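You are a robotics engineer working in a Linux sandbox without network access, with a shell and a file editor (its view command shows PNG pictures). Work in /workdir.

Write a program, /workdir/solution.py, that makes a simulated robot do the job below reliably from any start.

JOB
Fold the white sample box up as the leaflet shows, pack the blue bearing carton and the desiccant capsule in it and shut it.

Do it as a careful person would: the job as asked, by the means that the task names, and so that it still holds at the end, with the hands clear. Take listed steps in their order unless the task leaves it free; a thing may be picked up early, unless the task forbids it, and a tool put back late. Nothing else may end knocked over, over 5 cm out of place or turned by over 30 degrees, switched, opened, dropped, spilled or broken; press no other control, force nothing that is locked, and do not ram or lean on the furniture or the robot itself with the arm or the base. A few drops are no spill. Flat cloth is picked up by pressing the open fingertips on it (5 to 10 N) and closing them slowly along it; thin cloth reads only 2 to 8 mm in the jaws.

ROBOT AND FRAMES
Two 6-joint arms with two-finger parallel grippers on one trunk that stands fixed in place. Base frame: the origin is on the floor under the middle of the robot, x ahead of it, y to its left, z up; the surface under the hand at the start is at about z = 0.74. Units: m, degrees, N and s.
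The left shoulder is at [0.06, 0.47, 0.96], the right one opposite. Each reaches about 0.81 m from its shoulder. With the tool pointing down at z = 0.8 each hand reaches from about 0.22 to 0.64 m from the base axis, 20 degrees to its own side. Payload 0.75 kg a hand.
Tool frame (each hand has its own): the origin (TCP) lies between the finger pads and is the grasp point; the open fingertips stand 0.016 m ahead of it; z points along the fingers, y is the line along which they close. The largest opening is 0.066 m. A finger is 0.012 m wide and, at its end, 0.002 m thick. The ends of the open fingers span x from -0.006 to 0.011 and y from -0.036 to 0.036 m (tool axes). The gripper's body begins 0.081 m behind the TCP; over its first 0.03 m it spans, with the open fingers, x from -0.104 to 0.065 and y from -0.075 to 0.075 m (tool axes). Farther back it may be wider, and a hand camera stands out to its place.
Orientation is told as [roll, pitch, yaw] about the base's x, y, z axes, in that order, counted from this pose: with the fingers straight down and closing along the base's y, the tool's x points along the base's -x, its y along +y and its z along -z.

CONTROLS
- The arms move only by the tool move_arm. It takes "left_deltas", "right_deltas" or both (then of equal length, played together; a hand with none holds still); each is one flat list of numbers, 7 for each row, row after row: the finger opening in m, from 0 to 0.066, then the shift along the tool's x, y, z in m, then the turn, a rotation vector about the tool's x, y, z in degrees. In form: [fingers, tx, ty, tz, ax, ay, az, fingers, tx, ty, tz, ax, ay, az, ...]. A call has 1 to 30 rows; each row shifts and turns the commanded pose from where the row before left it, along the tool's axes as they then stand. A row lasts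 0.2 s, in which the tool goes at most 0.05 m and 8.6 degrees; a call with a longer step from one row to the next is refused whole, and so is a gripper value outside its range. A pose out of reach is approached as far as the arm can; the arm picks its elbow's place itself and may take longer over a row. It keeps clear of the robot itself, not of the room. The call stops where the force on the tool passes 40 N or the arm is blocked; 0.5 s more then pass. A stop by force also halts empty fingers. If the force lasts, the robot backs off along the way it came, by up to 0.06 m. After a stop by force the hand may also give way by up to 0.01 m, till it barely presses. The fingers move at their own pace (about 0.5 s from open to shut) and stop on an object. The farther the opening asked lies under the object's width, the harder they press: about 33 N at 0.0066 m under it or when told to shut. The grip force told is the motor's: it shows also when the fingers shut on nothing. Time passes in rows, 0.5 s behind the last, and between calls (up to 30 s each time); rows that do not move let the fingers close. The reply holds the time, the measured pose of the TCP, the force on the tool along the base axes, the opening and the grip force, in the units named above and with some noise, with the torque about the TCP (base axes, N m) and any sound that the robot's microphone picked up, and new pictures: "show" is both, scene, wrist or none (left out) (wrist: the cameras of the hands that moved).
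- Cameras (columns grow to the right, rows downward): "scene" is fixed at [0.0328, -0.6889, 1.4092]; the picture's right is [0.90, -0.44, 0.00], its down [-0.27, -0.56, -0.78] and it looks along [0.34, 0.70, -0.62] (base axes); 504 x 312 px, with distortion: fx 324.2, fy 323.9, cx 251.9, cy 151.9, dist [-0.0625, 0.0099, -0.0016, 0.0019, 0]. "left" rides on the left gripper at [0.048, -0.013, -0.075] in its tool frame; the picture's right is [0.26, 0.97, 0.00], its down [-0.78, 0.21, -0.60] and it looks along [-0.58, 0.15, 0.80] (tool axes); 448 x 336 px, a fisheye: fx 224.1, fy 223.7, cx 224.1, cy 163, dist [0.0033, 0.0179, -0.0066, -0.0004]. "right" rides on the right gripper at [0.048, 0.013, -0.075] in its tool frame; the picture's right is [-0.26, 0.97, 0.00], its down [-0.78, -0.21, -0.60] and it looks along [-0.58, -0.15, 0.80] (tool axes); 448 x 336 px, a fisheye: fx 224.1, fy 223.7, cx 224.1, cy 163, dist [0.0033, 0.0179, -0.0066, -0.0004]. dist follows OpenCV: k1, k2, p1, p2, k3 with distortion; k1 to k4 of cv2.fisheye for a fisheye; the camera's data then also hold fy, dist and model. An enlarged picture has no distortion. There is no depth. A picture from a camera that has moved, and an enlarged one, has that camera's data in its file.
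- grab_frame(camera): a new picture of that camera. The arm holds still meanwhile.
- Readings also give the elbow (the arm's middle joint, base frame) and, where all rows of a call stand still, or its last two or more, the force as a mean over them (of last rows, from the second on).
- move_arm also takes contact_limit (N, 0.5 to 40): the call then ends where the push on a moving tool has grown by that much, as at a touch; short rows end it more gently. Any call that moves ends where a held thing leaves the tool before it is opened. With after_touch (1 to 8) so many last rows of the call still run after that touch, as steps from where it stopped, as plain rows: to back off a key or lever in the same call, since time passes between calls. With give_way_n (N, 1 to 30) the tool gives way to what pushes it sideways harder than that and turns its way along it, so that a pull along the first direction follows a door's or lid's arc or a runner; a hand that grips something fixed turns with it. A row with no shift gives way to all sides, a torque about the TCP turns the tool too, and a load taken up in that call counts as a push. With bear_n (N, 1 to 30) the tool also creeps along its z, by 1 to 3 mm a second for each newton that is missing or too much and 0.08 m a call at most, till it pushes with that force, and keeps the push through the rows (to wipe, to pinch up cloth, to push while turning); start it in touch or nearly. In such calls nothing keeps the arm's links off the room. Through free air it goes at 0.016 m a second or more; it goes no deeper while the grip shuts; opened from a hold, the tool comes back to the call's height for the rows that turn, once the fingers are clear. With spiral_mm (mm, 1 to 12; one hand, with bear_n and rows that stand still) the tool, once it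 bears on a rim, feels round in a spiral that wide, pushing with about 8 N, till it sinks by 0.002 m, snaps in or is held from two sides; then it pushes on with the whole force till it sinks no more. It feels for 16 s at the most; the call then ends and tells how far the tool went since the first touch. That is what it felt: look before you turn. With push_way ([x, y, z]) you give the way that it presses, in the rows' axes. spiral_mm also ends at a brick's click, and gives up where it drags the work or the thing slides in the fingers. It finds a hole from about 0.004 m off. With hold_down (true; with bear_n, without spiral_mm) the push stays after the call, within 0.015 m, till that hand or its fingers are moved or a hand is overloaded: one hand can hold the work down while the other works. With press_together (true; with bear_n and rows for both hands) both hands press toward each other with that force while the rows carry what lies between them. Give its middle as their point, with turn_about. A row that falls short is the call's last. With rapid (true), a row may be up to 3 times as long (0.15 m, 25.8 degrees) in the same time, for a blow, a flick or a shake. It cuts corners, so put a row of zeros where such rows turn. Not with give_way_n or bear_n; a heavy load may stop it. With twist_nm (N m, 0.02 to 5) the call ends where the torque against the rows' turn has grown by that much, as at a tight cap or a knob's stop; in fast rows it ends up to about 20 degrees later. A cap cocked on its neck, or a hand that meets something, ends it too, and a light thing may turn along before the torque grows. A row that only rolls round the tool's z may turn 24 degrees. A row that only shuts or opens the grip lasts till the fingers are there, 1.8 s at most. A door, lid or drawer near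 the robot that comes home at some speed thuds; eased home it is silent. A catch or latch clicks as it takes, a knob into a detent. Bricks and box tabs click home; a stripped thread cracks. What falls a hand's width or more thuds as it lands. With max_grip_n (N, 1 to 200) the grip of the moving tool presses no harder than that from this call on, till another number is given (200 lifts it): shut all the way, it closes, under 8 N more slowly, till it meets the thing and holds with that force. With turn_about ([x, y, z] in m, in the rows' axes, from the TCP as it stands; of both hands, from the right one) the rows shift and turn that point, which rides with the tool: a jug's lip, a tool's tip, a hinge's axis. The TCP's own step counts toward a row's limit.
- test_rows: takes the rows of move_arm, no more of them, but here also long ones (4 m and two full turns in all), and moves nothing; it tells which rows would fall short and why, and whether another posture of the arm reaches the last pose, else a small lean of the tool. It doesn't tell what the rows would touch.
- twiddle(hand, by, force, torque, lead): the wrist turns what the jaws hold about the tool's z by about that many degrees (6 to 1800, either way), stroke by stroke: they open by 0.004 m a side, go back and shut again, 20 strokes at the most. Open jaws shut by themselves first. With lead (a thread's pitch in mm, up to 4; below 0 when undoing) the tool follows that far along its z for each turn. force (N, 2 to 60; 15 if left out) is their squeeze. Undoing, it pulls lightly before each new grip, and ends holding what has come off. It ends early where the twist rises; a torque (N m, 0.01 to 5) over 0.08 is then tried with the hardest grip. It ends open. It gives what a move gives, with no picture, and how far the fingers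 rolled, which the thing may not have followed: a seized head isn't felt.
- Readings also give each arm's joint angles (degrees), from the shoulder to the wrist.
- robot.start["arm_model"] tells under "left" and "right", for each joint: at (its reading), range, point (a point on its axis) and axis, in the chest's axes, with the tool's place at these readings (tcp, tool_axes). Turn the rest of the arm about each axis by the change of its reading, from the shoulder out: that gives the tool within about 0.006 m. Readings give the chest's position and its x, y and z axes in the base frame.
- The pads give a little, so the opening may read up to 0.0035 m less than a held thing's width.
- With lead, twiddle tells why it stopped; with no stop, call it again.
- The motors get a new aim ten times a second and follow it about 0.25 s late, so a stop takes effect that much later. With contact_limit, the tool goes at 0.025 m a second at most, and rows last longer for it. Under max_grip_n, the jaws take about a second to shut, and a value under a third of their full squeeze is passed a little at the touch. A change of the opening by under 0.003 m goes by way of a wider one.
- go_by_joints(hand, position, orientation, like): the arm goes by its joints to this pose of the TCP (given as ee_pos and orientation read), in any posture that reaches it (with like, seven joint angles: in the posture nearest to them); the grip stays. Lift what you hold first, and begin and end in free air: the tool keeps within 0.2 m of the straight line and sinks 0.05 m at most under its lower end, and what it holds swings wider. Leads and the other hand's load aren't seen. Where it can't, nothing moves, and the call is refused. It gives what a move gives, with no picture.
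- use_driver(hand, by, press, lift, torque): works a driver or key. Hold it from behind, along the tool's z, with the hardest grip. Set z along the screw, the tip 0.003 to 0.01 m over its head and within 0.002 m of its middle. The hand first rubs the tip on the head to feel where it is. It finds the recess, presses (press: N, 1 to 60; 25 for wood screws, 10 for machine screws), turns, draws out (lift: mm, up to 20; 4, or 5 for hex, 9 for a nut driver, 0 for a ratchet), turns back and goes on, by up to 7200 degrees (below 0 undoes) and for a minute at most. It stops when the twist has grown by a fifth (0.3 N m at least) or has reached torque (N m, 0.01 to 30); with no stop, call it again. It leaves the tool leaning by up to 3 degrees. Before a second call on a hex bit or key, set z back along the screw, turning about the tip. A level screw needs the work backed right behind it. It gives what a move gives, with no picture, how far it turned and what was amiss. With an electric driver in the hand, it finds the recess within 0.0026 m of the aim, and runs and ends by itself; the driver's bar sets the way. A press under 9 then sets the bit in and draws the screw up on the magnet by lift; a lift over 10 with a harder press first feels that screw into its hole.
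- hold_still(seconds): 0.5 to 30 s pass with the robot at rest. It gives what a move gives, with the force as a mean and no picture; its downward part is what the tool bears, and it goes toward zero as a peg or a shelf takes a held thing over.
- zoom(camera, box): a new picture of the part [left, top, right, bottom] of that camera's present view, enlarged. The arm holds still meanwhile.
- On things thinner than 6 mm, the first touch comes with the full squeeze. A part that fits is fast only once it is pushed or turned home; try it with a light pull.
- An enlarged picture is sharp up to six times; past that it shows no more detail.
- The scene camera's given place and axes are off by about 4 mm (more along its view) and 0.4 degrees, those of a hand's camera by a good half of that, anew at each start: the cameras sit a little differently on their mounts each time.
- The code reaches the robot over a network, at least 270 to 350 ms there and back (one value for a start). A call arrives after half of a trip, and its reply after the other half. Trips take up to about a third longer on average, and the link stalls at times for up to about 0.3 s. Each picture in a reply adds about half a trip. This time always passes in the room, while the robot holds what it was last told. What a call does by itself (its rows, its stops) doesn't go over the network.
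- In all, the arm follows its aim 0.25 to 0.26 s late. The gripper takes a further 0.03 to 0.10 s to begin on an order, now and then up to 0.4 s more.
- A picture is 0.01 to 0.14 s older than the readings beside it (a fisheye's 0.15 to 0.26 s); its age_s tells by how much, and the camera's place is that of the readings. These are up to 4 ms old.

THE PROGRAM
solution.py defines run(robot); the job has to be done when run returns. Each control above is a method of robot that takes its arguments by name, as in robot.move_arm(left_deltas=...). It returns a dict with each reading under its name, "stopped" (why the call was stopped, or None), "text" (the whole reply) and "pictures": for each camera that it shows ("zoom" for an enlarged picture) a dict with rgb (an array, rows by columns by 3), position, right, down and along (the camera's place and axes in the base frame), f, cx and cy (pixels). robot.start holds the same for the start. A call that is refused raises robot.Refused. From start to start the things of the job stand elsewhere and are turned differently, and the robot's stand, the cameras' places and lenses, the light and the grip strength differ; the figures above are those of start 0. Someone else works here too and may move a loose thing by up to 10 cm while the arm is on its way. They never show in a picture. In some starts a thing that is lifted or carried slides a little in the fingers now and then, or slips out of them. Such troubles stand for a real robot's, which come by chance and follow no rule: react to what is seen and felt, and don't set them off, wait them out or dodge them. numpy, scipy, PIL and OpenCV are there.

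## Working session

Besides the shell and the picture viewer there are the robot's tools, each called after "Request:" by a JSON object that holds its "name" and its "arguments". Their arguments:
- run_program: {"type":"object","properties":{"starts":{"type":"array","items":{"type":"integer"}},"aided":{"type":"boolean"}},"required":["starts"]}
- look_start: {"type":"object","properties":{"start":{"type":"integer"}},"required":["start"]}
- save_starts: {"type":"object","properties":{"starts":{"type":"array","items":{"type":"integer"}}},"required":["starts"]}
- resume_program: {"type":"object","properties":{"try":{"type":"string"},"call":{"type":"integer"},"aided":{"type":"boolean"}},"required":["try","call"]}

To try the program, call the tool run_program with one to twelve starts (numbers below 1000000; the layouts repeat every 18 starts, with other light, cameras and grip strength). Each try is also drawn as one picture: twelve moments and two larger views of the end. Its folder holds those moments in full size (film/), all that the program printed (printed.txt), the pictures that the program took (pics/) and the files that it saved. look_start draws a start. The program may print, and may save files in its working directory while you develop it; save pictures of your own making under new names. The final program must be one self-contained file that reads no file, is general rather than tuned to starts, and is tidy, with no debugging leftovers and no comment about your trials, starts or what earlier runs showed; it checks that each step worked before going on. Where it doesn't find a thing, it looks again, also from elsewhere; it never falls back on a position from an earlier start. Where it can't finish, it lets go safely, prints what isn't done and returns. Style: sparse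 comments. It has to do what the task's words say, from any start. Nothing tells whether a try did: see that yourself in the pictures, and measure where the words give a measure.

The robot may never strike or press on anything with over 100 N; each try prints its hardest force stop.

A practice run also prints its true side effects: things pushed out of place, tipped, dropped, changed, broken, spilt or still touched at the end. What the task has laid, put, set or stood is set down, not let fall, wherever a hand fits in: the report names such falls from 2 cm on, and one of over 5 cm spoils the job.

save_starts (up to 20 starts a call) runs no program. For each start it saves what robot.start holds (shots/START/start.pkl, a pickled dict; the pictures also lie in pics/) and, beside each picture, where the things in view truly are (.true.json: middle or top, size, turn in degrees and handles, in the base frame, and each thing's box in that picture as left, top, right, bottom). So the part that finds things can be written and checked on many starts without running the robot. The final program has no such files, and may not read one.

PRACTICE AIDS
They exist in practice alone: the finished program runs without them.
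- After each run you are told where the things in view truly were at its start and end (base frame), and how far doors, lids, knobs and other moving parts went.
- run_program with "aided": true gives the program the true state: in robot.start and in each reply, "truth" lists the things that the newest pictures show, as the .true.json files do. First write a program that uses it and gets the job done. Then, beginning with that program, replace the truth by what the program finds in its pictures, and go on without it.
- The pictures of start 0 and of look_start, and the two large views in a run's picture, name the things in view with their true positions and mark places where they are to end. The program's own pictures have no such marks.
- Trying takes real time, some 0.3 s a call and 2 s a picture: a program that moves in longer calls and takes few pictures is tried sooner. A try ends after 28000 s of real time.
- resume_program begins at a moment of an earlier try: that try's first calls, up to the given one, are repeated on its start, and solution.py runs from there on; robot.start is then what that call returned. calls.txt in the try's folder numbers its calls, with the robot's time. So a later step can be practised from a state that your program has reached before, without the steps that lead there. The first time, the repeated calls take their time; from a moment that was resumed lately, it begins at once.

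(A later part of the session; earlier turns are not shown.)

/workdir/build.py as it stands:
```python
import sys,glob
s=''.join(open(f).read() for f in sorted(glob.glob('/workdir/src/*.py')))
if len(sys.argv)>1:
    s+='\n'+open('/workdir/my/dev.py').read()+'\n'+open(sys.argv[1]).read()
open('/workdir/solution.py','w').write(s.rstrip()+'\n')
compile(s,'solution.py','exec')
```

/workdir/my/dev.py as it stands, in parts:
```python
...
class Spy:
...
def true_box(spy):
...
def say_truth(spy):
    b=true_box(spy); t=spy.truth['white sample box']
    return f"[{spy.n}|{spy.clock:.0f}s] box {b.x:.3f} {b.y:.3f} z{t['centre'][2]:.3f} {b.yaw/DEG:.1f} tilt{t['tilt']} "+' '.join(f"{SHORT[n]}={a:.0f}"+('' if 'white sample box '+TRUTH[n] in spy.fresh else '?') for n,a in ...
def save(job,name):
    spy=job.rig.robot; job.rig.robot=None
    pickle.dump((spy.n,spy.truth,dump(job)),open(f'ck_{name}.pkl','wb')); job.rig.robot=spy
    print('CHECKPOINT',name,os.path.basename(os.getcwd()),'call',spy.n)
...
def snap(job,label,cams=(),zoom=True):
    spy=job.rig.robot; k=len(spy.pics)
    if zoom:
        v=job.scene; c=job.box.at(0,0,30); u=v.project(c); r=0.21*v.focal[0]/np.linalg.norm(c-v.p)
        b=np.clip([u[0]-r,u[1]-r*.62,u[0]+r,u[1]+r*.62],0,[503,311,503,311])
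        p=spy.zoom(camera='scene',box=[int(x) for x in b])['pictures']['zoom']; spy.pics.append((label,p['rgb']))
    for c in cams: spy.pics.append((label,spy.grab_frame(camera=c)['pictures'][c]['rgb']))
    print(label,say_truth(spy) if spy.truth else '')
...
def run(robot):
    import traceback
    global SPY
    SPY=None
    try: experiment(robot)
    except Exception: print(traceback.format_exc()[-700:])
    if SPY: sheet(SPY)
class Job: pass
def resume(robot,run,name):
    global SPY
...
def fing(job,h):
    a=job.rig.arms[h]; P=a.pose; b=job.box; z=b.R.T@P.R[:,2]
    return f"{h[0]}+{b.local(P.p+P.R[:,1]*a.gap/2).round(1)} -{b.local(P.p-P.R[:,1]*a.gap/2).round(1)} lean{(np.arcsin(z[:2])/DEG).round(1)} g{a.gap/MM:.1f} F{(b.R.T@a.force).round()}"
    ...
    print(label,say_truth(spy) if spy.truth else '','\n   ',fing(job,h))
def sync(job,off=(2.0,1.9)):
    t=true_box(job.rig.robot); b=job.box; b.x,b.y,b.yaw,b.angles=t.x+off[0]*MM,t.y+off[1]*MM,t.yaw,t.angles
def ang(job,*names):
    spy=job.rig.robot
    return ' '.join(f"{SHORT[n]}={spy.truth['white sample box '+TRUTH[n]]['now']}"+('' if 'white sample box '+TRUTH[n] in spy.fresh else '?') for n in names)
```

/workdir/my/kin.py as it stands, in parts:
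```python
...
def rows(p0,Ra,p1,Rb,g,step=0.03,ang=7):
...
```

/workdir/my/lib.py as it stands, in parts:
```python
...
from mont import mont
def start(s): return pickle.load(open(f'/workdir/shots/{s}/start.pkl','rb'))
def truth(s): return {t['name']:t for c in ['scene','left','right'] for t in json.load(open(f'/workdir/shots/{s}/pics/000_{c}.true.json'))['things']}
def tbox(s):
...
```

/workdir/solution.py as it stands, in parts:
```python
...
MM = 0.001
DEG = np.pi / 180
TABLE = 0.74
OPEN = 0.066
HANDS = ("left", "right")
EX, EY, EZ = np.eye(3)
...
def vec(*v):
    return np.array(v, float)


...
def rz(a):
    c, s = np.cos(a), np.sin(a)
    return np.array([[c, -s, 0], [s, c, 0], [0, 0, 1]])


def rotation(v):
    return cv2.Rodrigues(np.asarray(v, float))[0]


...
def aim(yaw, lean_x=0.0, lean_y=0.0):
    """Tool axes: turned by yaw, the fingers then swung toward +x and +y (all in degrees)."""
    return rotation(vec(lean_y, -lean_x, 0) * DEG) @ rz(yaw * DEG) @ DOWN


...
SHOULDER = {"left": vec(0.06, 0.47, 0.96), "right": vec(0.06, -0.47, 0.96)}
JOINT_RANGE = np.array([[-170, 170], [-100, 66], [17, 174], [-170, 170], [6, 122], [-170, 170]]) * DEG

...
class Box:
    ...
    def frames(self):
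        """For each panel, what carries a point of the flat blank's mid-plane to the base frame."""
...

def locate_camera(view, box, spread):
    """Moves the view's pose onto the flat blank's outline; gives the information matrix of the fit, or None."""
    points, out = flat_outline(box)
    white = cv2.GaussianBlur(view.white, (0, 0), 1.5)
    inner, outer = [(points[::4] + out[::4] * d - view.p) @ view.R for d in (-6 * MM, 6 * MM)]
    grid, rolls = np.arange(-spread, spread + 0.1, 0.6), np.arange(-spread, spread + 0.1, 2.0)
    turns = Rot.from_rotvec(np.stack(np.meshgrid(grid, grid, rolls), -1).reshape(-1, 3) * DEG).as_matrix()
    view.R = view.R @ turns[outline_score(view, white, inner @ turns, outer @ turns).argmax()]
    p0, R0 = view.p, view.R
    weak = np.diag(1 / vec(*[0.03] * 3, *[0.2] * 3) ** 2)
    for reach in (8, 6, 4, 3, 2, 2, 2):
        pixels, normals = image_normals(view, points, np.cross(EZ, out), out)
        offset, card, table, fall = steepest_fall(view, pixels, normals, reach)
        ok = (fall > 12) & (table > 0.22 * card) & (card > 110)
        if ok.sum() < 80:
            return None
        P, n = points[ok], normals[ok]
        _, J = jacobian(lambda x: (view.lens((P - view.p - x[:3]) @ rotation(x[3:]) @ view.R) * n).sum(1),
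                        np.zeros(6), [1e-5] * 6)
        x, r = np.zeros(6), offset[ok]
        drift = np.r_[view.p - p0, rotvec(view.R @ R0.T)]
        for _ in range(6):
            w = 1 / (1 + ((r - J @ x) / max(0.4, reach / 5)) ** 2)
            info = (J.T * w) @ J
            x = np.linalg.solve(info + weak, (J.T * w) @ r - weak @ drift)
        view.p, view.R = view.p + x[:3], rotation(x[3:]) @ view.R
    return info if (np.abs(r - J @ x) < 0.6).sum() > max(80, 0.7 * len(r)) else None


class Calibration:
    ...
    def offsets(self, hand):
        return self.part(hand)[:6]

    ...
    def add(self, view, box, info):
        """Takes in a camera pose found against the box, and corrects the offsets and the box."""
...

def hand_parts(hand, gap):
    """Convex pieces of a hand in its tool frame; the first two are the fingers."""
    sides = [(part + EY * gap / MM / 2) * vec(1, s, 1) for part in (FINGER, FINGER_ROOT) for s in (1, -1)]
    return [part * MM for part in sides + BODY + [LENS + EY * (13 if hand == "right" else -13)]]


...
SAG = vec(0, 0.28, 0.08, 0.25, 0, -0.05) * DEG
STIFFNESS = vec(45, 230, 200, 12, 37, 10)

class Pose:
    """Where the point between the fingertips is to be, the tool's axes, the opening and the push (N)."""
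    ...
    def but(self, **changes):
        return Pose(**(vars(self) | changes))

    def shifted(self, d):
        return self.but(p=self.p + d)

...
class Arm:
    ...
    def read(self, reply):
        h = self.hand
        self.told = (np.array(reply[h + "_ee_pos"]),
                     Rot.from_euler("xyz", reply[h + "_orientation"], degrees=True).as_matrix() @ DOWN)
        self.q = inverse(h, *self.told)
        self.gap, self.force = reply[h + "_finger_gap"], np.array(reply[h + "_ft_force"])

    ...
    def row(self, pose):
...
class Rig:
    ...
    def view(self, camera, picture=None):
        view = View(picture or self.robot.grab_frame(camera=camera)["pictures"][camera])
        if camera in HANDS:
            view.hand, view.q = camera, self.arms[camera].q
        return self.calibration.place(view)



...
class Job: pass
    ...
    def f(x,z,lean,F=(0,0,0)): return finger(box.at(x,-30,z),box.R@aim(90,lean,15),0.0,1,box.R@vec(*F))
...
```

```bash
cd /workdir; cat > src/60_job.py <<'EOF'
# ---------------------------------------------------------------- the job

SIDES = {"far": 1, "near": -1}
OWN_SIDE = {"left": 1, "right": -1}
SIDE_HINGE, SIDE_WIDTH = 76.5, 48.7
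HOLD = 15.0


def arc(first, last, step=15.0):
    return np.linspace(first, last, int(np.ceil(abs(last - first) / step)) + 1)


def cos(a):
    return np.cos(a * DEG)


def sin(a):
    return np.sin(a * DEG)


class Job:
    def __init__(self, robot):
        self.rig = Rig(robot)
        self.box = None

    def at(self, p, R, gap=0.0, finger=None, force=(0, 0, 0)):
        """A pose in the box frame (mm). With finger, p is for the fingertip that lies toward that direction."""
        p = vec(*p)
        if finger is not None:
            p = p - R[:, 1] * np.sign(R[:, 1] @ finger) * gap / 2
        return Pose(self.box.at(*p), self.box.R @ R, gap * MM, self.box.R @ vec(*force))

    def move(self, hand, path, **how):
        return self.rig.move(**how, **{hand: path})

    def go(self, hand, pose, height=90):
        """Up, across and down to a pose, with the fingertips at least that many mm over the table on the way."""
        here = self.rig.arms[hand].goal.but(force=np.zeros(3))
        z = max(TABLE + height * MM, min(here.p[2], pose.p[2]))
        rise, over = [q.shifted(EZ * max(0, z - q.p[2])) for q in (here, pose)]
        self.move(hand, [here, rise, over, pose], free=True)

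    def stand_by(self, hand):
        s = OWN_SIDE[hand]
        self.go(hand, Pose((0.3, s * 0.27, TABLE + 0.2), aim(0), OPEN))

    def hold(self, hand, y, R):
        """Presses the floor of the box on the table."""
        self.go(hand, self.at((0, y, 18), R))
        self.move(hand, [self.at((0, y, 3), R), self.at((0, y, 3), R, force=(0, 0, -HOLD))], step=5)

    def drag(self, x, y, yaw):
        """Slides the flat blank with a finger of each hand pressed on it."""
        spots = {"left": ((0, 105), aim(90, 0, -25)), "right": ((0, -150), aim(0, 0, 15))}
        for hand, (p, R) in spots.items():
            self.go(hand, self.at((*p, 18), R))
        press = lambda force: {h: self.at((*p, 3), R, force=(0, 0, -force)) for h, (p, R) in spots.items()}
        self.rig.move(step=5, **press(0))
        self.rig.move(**press(7))
        start, goal, paths = vec(self.box.x, self.box.y, self.box.yaw), vec(x, y, yaw * DEG), []
        for t in np.linspace(0, 1, 5)[1:]:
            self.box.x, self.box.y, self.box.yaw = start + (goal - start) * t
            paths.append(press(7))
        self.rig.move(step=10, turn=3, rest=1, **{h: [p[h] for p in paths] for h in HANDS})
        self.rig.move(step=10, **{h: [press(0)[h], press(0)[h].shifted(EZ * 0.03)] for h in HANDS})

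    def rock_side(self, side):
        """Pinches a side wall between its edge and its crease and tips it up, so that a finger fits under it."""
        s, y = SIDES[side], -35
        out = s * EX
        edge = SIDE_HINGE + SIDE_WIDTH

        def pose(x, z, lean, gap, finger, press=0):
            return self.at((s * x, y, z), aim(90, -s * lean, 2), gap, finger * out, (0, 0, -press))

        self.go("right", pose(edge + 6, 15, 6, 62, 1))
        self.move("right", [pose(edge + 6, 0, 6, 62, 1), pose(edge + 6, 0, 6, 62, 1, 1.5)], step=5)
        self.move("right", [pose(edge - 4, 0, 6, 62, 1, 1), pose(edge - 2, 0, 2, 62, 1, 2),
                            pose(edge - 64, 2.8, 2, 62, -1, 13)], step=3)
        self.note("level")
        pinched = lambda lean, press: pose(SIDE_HINGE + 1, 2.3, lean, 46, -1, press).but(gap=0.042)
        self.move("right", pinched(1, 13), rest=2)
        self.note("pinched")
        self.move("right", pinched(-38, 11), turn=3)
        self.note("rocked")
        self.move("right", pinched(-16, 3), turn=5)
        self.move("right", [pose(SIDE_HINGE - 2, 4, -16, 53, -1), pose(SIDE_HINGE - 4, 30, -16, 53, -1)], step=8)
        self.box.angles[side] = 17

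    def push_side(self, side):
        """Pushes a side wall well past upright, since the crease keeps only half of its bend."""
        s, y = SIDES[side], -35
        out = s * EX

        def pose(x, z, lean, gap, push=(0, 0)):
            return self.at((s * x, y, z), aim(90, -s * lean, 10), gap, out, (s * push[0], 0, push[1]))

        def on_arc(a, r, lean, gap, push):
            return pose(SIDE_HINGE + r * cos(a) + 1.4 * sin(a), 1.4 + r * sin(a) - 1.4 * cos(a), lean, gap,
                        (-push * sin(a), push * cos(a)))

        edge = SIDE_HINGE + SIDE_WIDTH * cos(self.box.angles[side])
        self.go("right", pose(edge + 7, 25, 8, 62), height=30)
        self.hold("left", 45, aim(0, 0, -35))
        self.move("right", [pose(edge + 7, 3, 8, 62), pose(edge - 2, 3, 8, 62, (-2.5, 0))], step=5)
        self.note("under")
        self.move("right", [pose(edge - 7, 15, 10, 62, (-3, 1.5)), pose(edge - 16, 26, 12, 62, (-3, 1.5))], step=3)
        self.note("lifted")
        self.move("right", [on_arc(60, 37, 15, 30, 3)] + [on_arc(a, 37, 15, 30, 3) for a in arc(75, 140)], step=6)
        self.note("over")
        self.move("right", [on_arc(a, 37, 15, 30, 0) for a in arc(120, 60, 20)] + [pose(edge - 15, 70, 10, 30)], step=12)
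        self.box.angles[side] = 70

    def fold_ear(self, hand, side, end):
        """Sweeps an ear round its crease till it lies against its side wall."""
        s, e = SIDES[side], 1 if end == "front" else -1
        a = self.box.angles[side]
        inward = vec(-s * sin(a), 0, cos(a))
        root = vec(s * (SIDE_HINGE + 22 * cos(a)), e * 78.2, 1.4 + 22 * sin(a))
        R = aim(90 * e, -8 if side == "near" else 0, -15 * e)

        def pose(b, clear=6.0):
            along, ahead = e * EY * cos(b) + inward * sin(b), inward * cos(b) - e * EY * sin(b)
            p = root + along * 36 - ahead * clear
            return self.at((p[0], p[1], max(p[2], 20)), R, force=ahead * (b > 0))

        self.go(hand, pose(0, 22))
        self.move(hand, [pose(b) for b in arc(15, 180)], step=8, rest=1)
        self.note("ear over")
        self.move(hand, [pose(150).but(force=np.zeros(3)), pose(150).but(force=np.zeros(3)).shifted(EZ * 0.06)], step=12)
        self.box.angles[f"{side} {end} ear"] = 80
EOF
cat > my/mock.py <<'EOF'
# kinematic dry run with clearances: python3 my/mock.py START
import sys,pickle,json,runpy,os,inspect,numpy as np,mujoco,cv2
from scipy.spatial.transform import Rotation as Rot
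from scipy.spatial import ConvexHull
os.makedirs('/tmp/mock',exist_ok=True); os.chdir('/tmp/mock')
G=runpy.run_path('/workdir/solution.py'); G=G['run'].__globals__; G['MOCK']=True
s=int(sys.argv[1]); H=G['HANDS']; blk=G['block']; LIM=float(os.environ.get('LIM',12))
parts={}
for h in H:
    for n,p in zip('f+ f- root+ root- rail motor wrist bracket strut lens'.split(),G['hand_parts'](h,0)): parts[h[0]+':'+n]=p
    parts[h[0]+':fore']=blk(-.03,.32,-.04,.04,-.035,.035)
for n in G['NAMES']: o=G['PANELS'][n][3]; parts['b:'+n]=np.r_[np.c_[o,0*o[:,0]-.0014],np.c_[o,0*o[:,0]+.0014]]
parts['w:plate']=blk(-.1,.18,-.7,.7,.80,.833); parts['w:table']=blk(.17,1,-.8,.8,.6,.74)
parts['w:leaflet']=np.array([(x,y,z) for y in(-.4,.15) for x,z in((.49,.74),(.683,.74),(.62,1.005))])
xml='<mujoco><asset>'+''.join(f'<mesh name="{n}" vertex="{" ".join(map(str,p.ravel()))}"/>' for n,p in parts.items())+'</asset><worldbody>'+''.join(f'<body mocap="true"><geom type="mesh" mesh="{n}"/></body>' for n in parts)+'</worldbody></mujoco>'
M=mujoco.MjModel.from_xml_string(xml); D=mujoco.MjData(M); N=list(parts); ID={n:i for i,n in enumerate(N)}; PL={n:(np.eye(3),np.zeros(3)) for n in N}
def put(n,R,p): PL[n]=(R,p); D.mocap_pos[ID[n]]=p; D.mocap_quat[ID[n]]=np.roll(Rot.from_matrix(R).as_quat(),1)
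def place(job,gaps):
    for h in H:
        q=job.rig.arms[h].q+job.rig.calibration.offsets(h); p,R,ax,pt=G['forward'](h,q)
        for n in N:
            if n[0]==h[0] and n[2:]!='fore': put(n,R,p+R[:,1]*gaps[h]/2*{'+':1,'-':-1}.get(n[-1],0))
        a=G['unit'](pt[3]-pt[2]); put(h[0]+':fore',np.array([a,ax[1],np.cross(a,ax[1])]).T,pt[2])
    if job.box:
        for n,(R,t) in job.box.frames().items(): put('b:'+n,R,t)
    mujoco.mj_kinematics(M,D)
def pairs(hs):
    L=[n for n in N if n[0]=='l']; R=[n for n in N if n[0]=='r']; B=[n for n in N if n[0]=='b']; A=[n for n in L+R if n[0] in [h[0] for h in hs]]; body=[n for n in A if n[2:] not in('f+','f-')]
    return {'hands':[(a,b) for a in L for b in R],'plate':[(a,'w:plate') for a in A],'leaflet':[(a,'w:leaflet') for a in A+B],'table':[(a,'w:table') for a in body],'box':[(a,b) for a in body for b in B]}
def dist(a,b):
    i,j=ID[a],ID[b]
    if np.linalg.norm(D.geom_xpos[i]-D.geom_xpos[j])>M.geom_rbound[i]+M.geom_rbound[j]+.03: return 30
    return mujoco.mj_geomDistance(M,D,i,j,.03,None)*1000
PICS=[]
def draw(job,label):
    ims=[]; c=job.box.at(0,-30,70)
    for az,el in ((180,8),(125,35)):
        d=G['rz'](np.radians(az-180))@np.array([np.cos(np.radians(el)),0,-np.sin(np.radians(el))]); r=G['unit'](np.cross(d,[0,0,1])); V=np.array([r,np.cross(d,r),d]); F=[]
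        for n in N:
            if n[0]=='w' or n[2:]=='fore': continue
            R,p=PL[n]; P=(parts[n]@R.T+p-c)@V.T; hl=ConvexHull(P)
            for t,e in zip(hl.simplices,hl.equations):
                if e[2]<0: F.append((P[t,2].mean()+.2*(n=='b:floor'),P[t,:2],np.array({'l':(200,120,60),'r':(60,120,200),'b':(235,235,235)}[n[0]])*(.45+.55*abs(e[:3]@[.3,.6,.74]))))
        im=np.full((260,400,3),255,np.uint8)
        for _,P,col in sorted(F,key=lambda f:-f[0]): cv2.fillConvexPoly(im,np.rint((P*800+(200,160))*8).astype(np.int32),col.tolist(),cv2.LINE_AA,3)
        cv2.putText(im,label,(3,14),0,.5,(0,0,255),1); ims.append(im)
    PICS.append(np.hstack(ims))
def caller():
    return '<'.join(f'{f.function}:{f.lineno}' for f in inspect.stack(0)[2:] if f.filename.endswith('solution.py') and f.function not in('move','g','run','experiment'))
class Mock:
    class Refused(Exception): pass
    def __init__(m):
        m.start=pickle.load(open(f'/workdir/shots/{s}/start.pkl','rb'))
        m.truth=list({t['name']:t for c in ['scene','left','right'] for t in json.load(open(f'/workdir/shots/{s}/pics/000_{c}.true.json'))['things']}.values())
        m.start['truth']=m.truth; m.r={k:v for k,v in m.start.items() if k!='pictures'}; m.r['stopped']=None; m.r['text']=''
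        m.P={h:(np.array(m.r[h+'_ee_pos']),Rot.from_euler('xyz',m.r[h+'_orientation'],degrees=True).as_matrix()@G['DOWN']) for h in H}
    def set(m,h,p,R):
        m.P[h]=p,R; m.r[h+'_ee_pos']=p; m.r[h+'_orientation']=Rot.from_matrix(R@G['DOWN']).as_euler('xyz',degrees=True)
    def move_arm(m,**k):
        hs=[h for h in H if h+'_deltas' in k]; rows={h:np.reshape(k[h+'_deltas'],(-1,7)) for h in hs}; job=G['JOB']; best={}; PP=pairs(hs); jump=0; lim=99
        for i in range(len(rows[hs[0]])):
            for h in hs:
                p,R=m.P[h]; row=rows[h][i]; m.set(h,p+R@row[1:4],R@G['rotation'](np.radians(row[4:]))); m.r[h+'_finger_gap']=row[0]
                a=job.rig.arms[h]; q0=a.q; a.read(m.r); jump=max(jump,np.abs(a.q-q0).max()); J=G['JOINT_RANGE']; mg=np.degrees(np.minimum(a.q-J[:,0],J[:,1]-a.q))
                if mg.min()<best.get('joint',(LIM*.7,))[0]: best['joint']=(mg.min(),h,f'q{mg.argmin()+1}')
            place(job,{h:m.r[h+'_finger_gap'] for h in H})
            for key,pp in PP.items():
                d=min((dist(a,b),a,b) for a,b in pp)
                if d[0]<best.get(key,(LIM,))[0]: best[key]=d
        if jump>.3: best['jump']=(np.degrees(jump),'','')
        if best: print('  !',caller(),' '.join(f'{k}={v[0]:.0f}({v[1]} {v[2]})' for k,v in best.items()))
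        m.r['clock']+=len(rows[hs[0]])*.2+.85
        return dict(m.r)
    def hold_still(m,seconds): return dict(m.r)
    def grab_frame(m,camera): return {'pictures':{camera:m.start['pictures'][camera]}}
    def zoom(m,camera,box): return {'pictures':{'zoom':m.start['pictures'][camera]}}
m=Mock()
G['locate_camera']=lambda *a:None
G['sheet']=lambda *a:None
for k in('PLAY','SAG'): G[k]=np.zeros(6)
G['STIFFNESS']=np.full(6,1e9)
if 'load' in G:
    ld=G['load']
    def load(robot,*a):
        tr=m.start.pop('truth'); m.r.pop('truth'); job=ld(robot,*a)
        for h,arm in job.rig.arms.items():
            arm.sag=np.zeros(6); arm.lag=np.zeros(6); arm.commanded=G['forward'](h,arm.wanted)[:2]; m.set(h,*arm.commanded); m.r[h+'_finger_gap']=arm.goal.gap; arm.read(m.r)
        return job
    G['load']=load
G['Arm'].learn=lambda s:None
G['Job'].note=lambda job,label,*a,**k:draw(job,label)
G['Job'].look=lambda job,*a,**k:None
G['run'](m)
print('clock',round(m.r['clock']))
if PICS:
    PICS=PICS[-12:]; PICS+=[PICS[0]*0+255]*(len(PICS)%2); cv2.imwrite('/workdir/my/mock.png',np.vstack([np.hstack(PICS[k:k+2]) for k in range(0,len(PICS),2)]))
EOF
python3 - <<'EOF'
s=open('/workdir/my/dev.py').read()
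s=s.replace("class Job: pass\n","MOCK=False\n")
s=s.replace("""    global SPY
    job=load(robot,run,name); SPY=job.rig.robot
""","""    global SPY,JOB
    JOB=job=load(robot,run,name); SPY=job.rig.robot
""")
s=s[:s.index('def sync(job')]+s[s.index('def ang(job'):]
s+='''
def sync(job,*a,**k):
    t=true_box(job.rig.robot); b=job.box; R,d=job.offset; b.x,b.y=(rz(R)@vec(t.x,t.y,0))[:2]+d; b.yaw,b.angles=t.yaw+R,t.angles
Job.look=sync
def note(job,label,cams=None):
    spy=job.rig.robot
    if cams is not None: snap(job,label,[c for c in cams if c!='scene'],'scene' in cams)
    else: print(label,say_truth(spy))
    h=getattr(job,'active',None)
    if h: a=job.rig.arms[h]; print('    ',fing(job,h),'e',(job.box.R.T@(a.pose.p-a.goal.p)/MM).round(),'G',job.grip_read)
Job.note=note
_move=Job.move
def _mv(job,hand,path,**how):
    job.active=hand; r=_move(job,hand,path,**how); job.grip_read=r.get(hand+'_gripper_force'); return r
Job.move=_mv
def begin(robot):
    global SPY,JOB
    SPY=spy=Spy(robot); JOB=job=Job(spy); rig=job.rig; job.box=box=true_box(spy); cal=rig.calibration
    job.scene=rig.view('scene',robot.start['pictures']['scene'])
    def sight(v,spread):
        info=locate_camera(v,box,spread)
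        print(None if info is None else round(cal.add(v,box,info),1),end=' ')
    sight(job.scene,2)
    for h,s,o in (('right',-1,'left'),('left',1,'right')):
        job.stand_by(o)
        for i,(x,y,z,yaw,lx,ly) in enumerate([(0.33,0.05,0.9,0,0,20),(0.3,0.1,0.87,50,-10,10),(0.33,0.03,0.87,-30,15,25),(0.36,0.02,0.85,60,-25,25),(0.33,0.1,0.88,20,22,-5)]):
            rig.move(free=True,rest=1,**{h:Pose([x,box.y*.5+s*y,z],aim(-s*yaw,lx,-s*ly),OPEN)})
            sight(rig.view(h),8 if i==0 else 2)
    t=true_box(spy); R=box.yaw-t.yaw; job.offset=(R,vec(box.x,box.y)-(rz(R)@vec(t.x,t.y,0))[:2]); print('\\noff',box.x-t.x,box.y-t.y,R/DEG,len(cal.tips))
    return job,rig,box
'''
open('/workdir/my/dev.py','w').write(s)
EOF
cat > my/e1.py <<'EOF'
def experiment(robot):
    job,rig,box=begin(robot)
    save(job,'cal')
    job.drag(0.345,-0.05,0); job.stand_by('left'); job.note('dragged',['scene']); job.look()
    save(job,'drag')
    job.rock_side('far'); job.note('free',['right']); job.look()
    save(job,'rock')
    job.push_side('far'); job.note('done',['scene']); job.look()
    save(job,'far')
    if MOCK:
        box.x=.372; box.yaw=-3*DEG; job.stand_by('left')
        job.rock_side('near'); job.push_side('near'); job.stand_by('left'); job.hold('right',-55,aim(0,0,35))
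        job.fold_ear('left','far','front'); job.fold_ear('left','near','front')
EOF
python3 build.py my/e1.py && time python3 my/mock.py 3
```

```text
None   ! _mv:840<go:632<stand_by:636<begin:851 leaflet=-3(b:far wing w:leaflet)
  ! begin:853 leaflet=-3(b:far wing w:leaflet)
None   ! begin:853 leaflet=-3(b:far wing w:leaflet)
None   ! begin:853 leaflet=-3(b:far wing w:leaflet)
None   ! begin:853 leaflet=-3(b:far wing w:leaflet)
None   ! begin:853 leaflet=-3(b:far wing w:leaflet)
None   ! _mv:840<go:632<stand_by:636<begin:851 leaflet=-3(b:far wing w:leaflet)
  ! begin:853 leaflet=-3(b:far wing w:leaflet)
None   ! begin:853 leaflet=-3(b:far wing w:leaflet)
None   ! begin:853 leaflet=-3(b:far wing w:leaflet)
None   ! begin:853 leaflet=-3(b:far wing w:leaflet)
None   ! begin:853 leaflet=-3(b:far wing w:leaflet)
None 
off 0.0 0.0 0.0 0
CHECKPOINT cal mock call 22
  ! _mv:840<go:632<drag:647 leaflet=-3(b:far wing w:leaflet)
  ! _mv:840<go:632<drag:647 leaflet=-3(b:far wing w:leaflet)
  ! drag:649 leaflet=-3(b:far wing w:leaflet)
  ! drag:650 leaflet=-3(b:far wing w:leaflet)
CHECKPOINT drag mock call 29
  ! _mv:840<go:632<rock_side:667 leaflet=8(r:rail w:leaflet)
  ! _mv:840<rock_side:668 leaflet=2(r:rail w:leaflet)
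  ! _mv:840<rock_side:669 leaflet=0(r:root- w:leaflet)
  ! _mv:840<rock_side:673 leaflet=11(r:rail w:leaflet)
CHECKPOINT rock mock call 36
  ! _mv:840<go:632<push_side:694 leaflet=9(r:rail w:leaflet)
  ! _mv:840<push_side:696 leaflet=-1(r:rail w:leaflet)
  ! _mv:840<push_side:698 leaflet=0(r:rail w:leaflet)
CHECKPOINT far mock call 43
  ! _mv:840<go:632<stand_by:636 leaflet=0(b:far wing w:leaflet)
  ! _mv:840<go:632<rock_side:667 leaflet=0(b:far wing w:leaflet) plate=9(r:rail w:plate)
  ! _mv:840<rock_side:668 plate=0(r:rail w:plate) leaflet=0(b:far wing w:leaflet)
  ! _mv:840<rock_side:669 plate=6(r:rail w:plate) leaflet=0(b:far wing w:leaflet)
  ! _mv:840<rock_side:673 plate=11(r:rail w:plate) leaflet=0(b:far wing w:leaflet)
  ! _mv:840<rock_side:675 leaflet=0(b:far wing w:leaflet)
  ! _mv:840<rock_side:677 leaflet=0(b:far wing w:leaflet)
  ! _mv:840<rock_side:678 leaflet=0(b:far wing w:leaflet)
  ! _mv:840<go:632<push_side:694 leaflet=0(b:far wing w:leaflet) plate=0(r:root+ w:plate)
  ! _mv:840<go:632<hold:640<push_side:695 leaflet=0(b:far wing w:leaflet)
  ! _mv:840<hold:641<push_side:695 leaflet=0(b:far wing w:leaflet)
  ! _mv:840<push_side:696 plate=0(r:rail w:plate) leaflet=0(b:far wing w:leaflet)
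  ! _mv:840<push_side:698 plate=10(r:rail w:plate) leaflet=0(b:far wing w:leaflet)
  ! _mv:840<push_side:700 leaflet=0(b:far wing w:leaflet)
  ! _mv:840<push_side:702 leaflet=0(b:far wing w:leaflet)
  ! _mv:840<go:632<stand_by:636 leaflet=0(b:far wing w:leaflet)
  ! _mv:840<go:632<hold:640 leaflet=0(b:far wing w:leaflet)
  ! _mv:840<hold:641 leaflet=0(b:far wing w:leaflet)
  ! _mv:840<go:632<fold_ear:718 leaflet=-18(l:rail w:leaflet)
  ! _mv:840<fold_ear:719 leaflet=-13(l:rail w:leaflet) joint=5(left q2)
  ! _mv:840<fold_ear:721 joint=8(left q2) leaflet=0(b:far wing w:leaflet)
  ! _mv:840<go:632<fold_ear:718 leaflet=0(b:far wing w:leaflet)
  ! _mv:840<fold_ear:719 leaflet=0(b:far wing w:leaflet)
  ! _mv:840<fold_ear:721 leaflet=0(b:far wing w:leaflet)
clock 170
real	0m3.430s
user	0m3.203s
sys	0m0.160s
```

```bash
cd /workdir; ls; wc -l src/*.py my/*.py
```

```text
build.py
my
pics
runs
shots
solution.py
src
start0
  105 src/10_kin.py
  107 src/20_model.py
  225 src/30_cam.py
   33 src/35_hand.py
  121 src/40_robot.py
  131 src/60_job.py
   39 my/boxm.py
   21 my/cal.py
   27 my/cal2.py
  133 my/dev.py
   13 my/e1.py
   16 my/e2.py
   15 my/e3.py
   58 my/fit0.py
   19 my/geo.py
   24 my/hys.py
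   17 my/hys2.py
   41 my/kin.py
   15 my/leaf.py
   12 my/lib.py
   96 my/mock.py
   14 my/mont.py
   26 my/t.py
   12 my/tab.py
   15 my/tab2.py
   20 my/v.py
 1355 total
```

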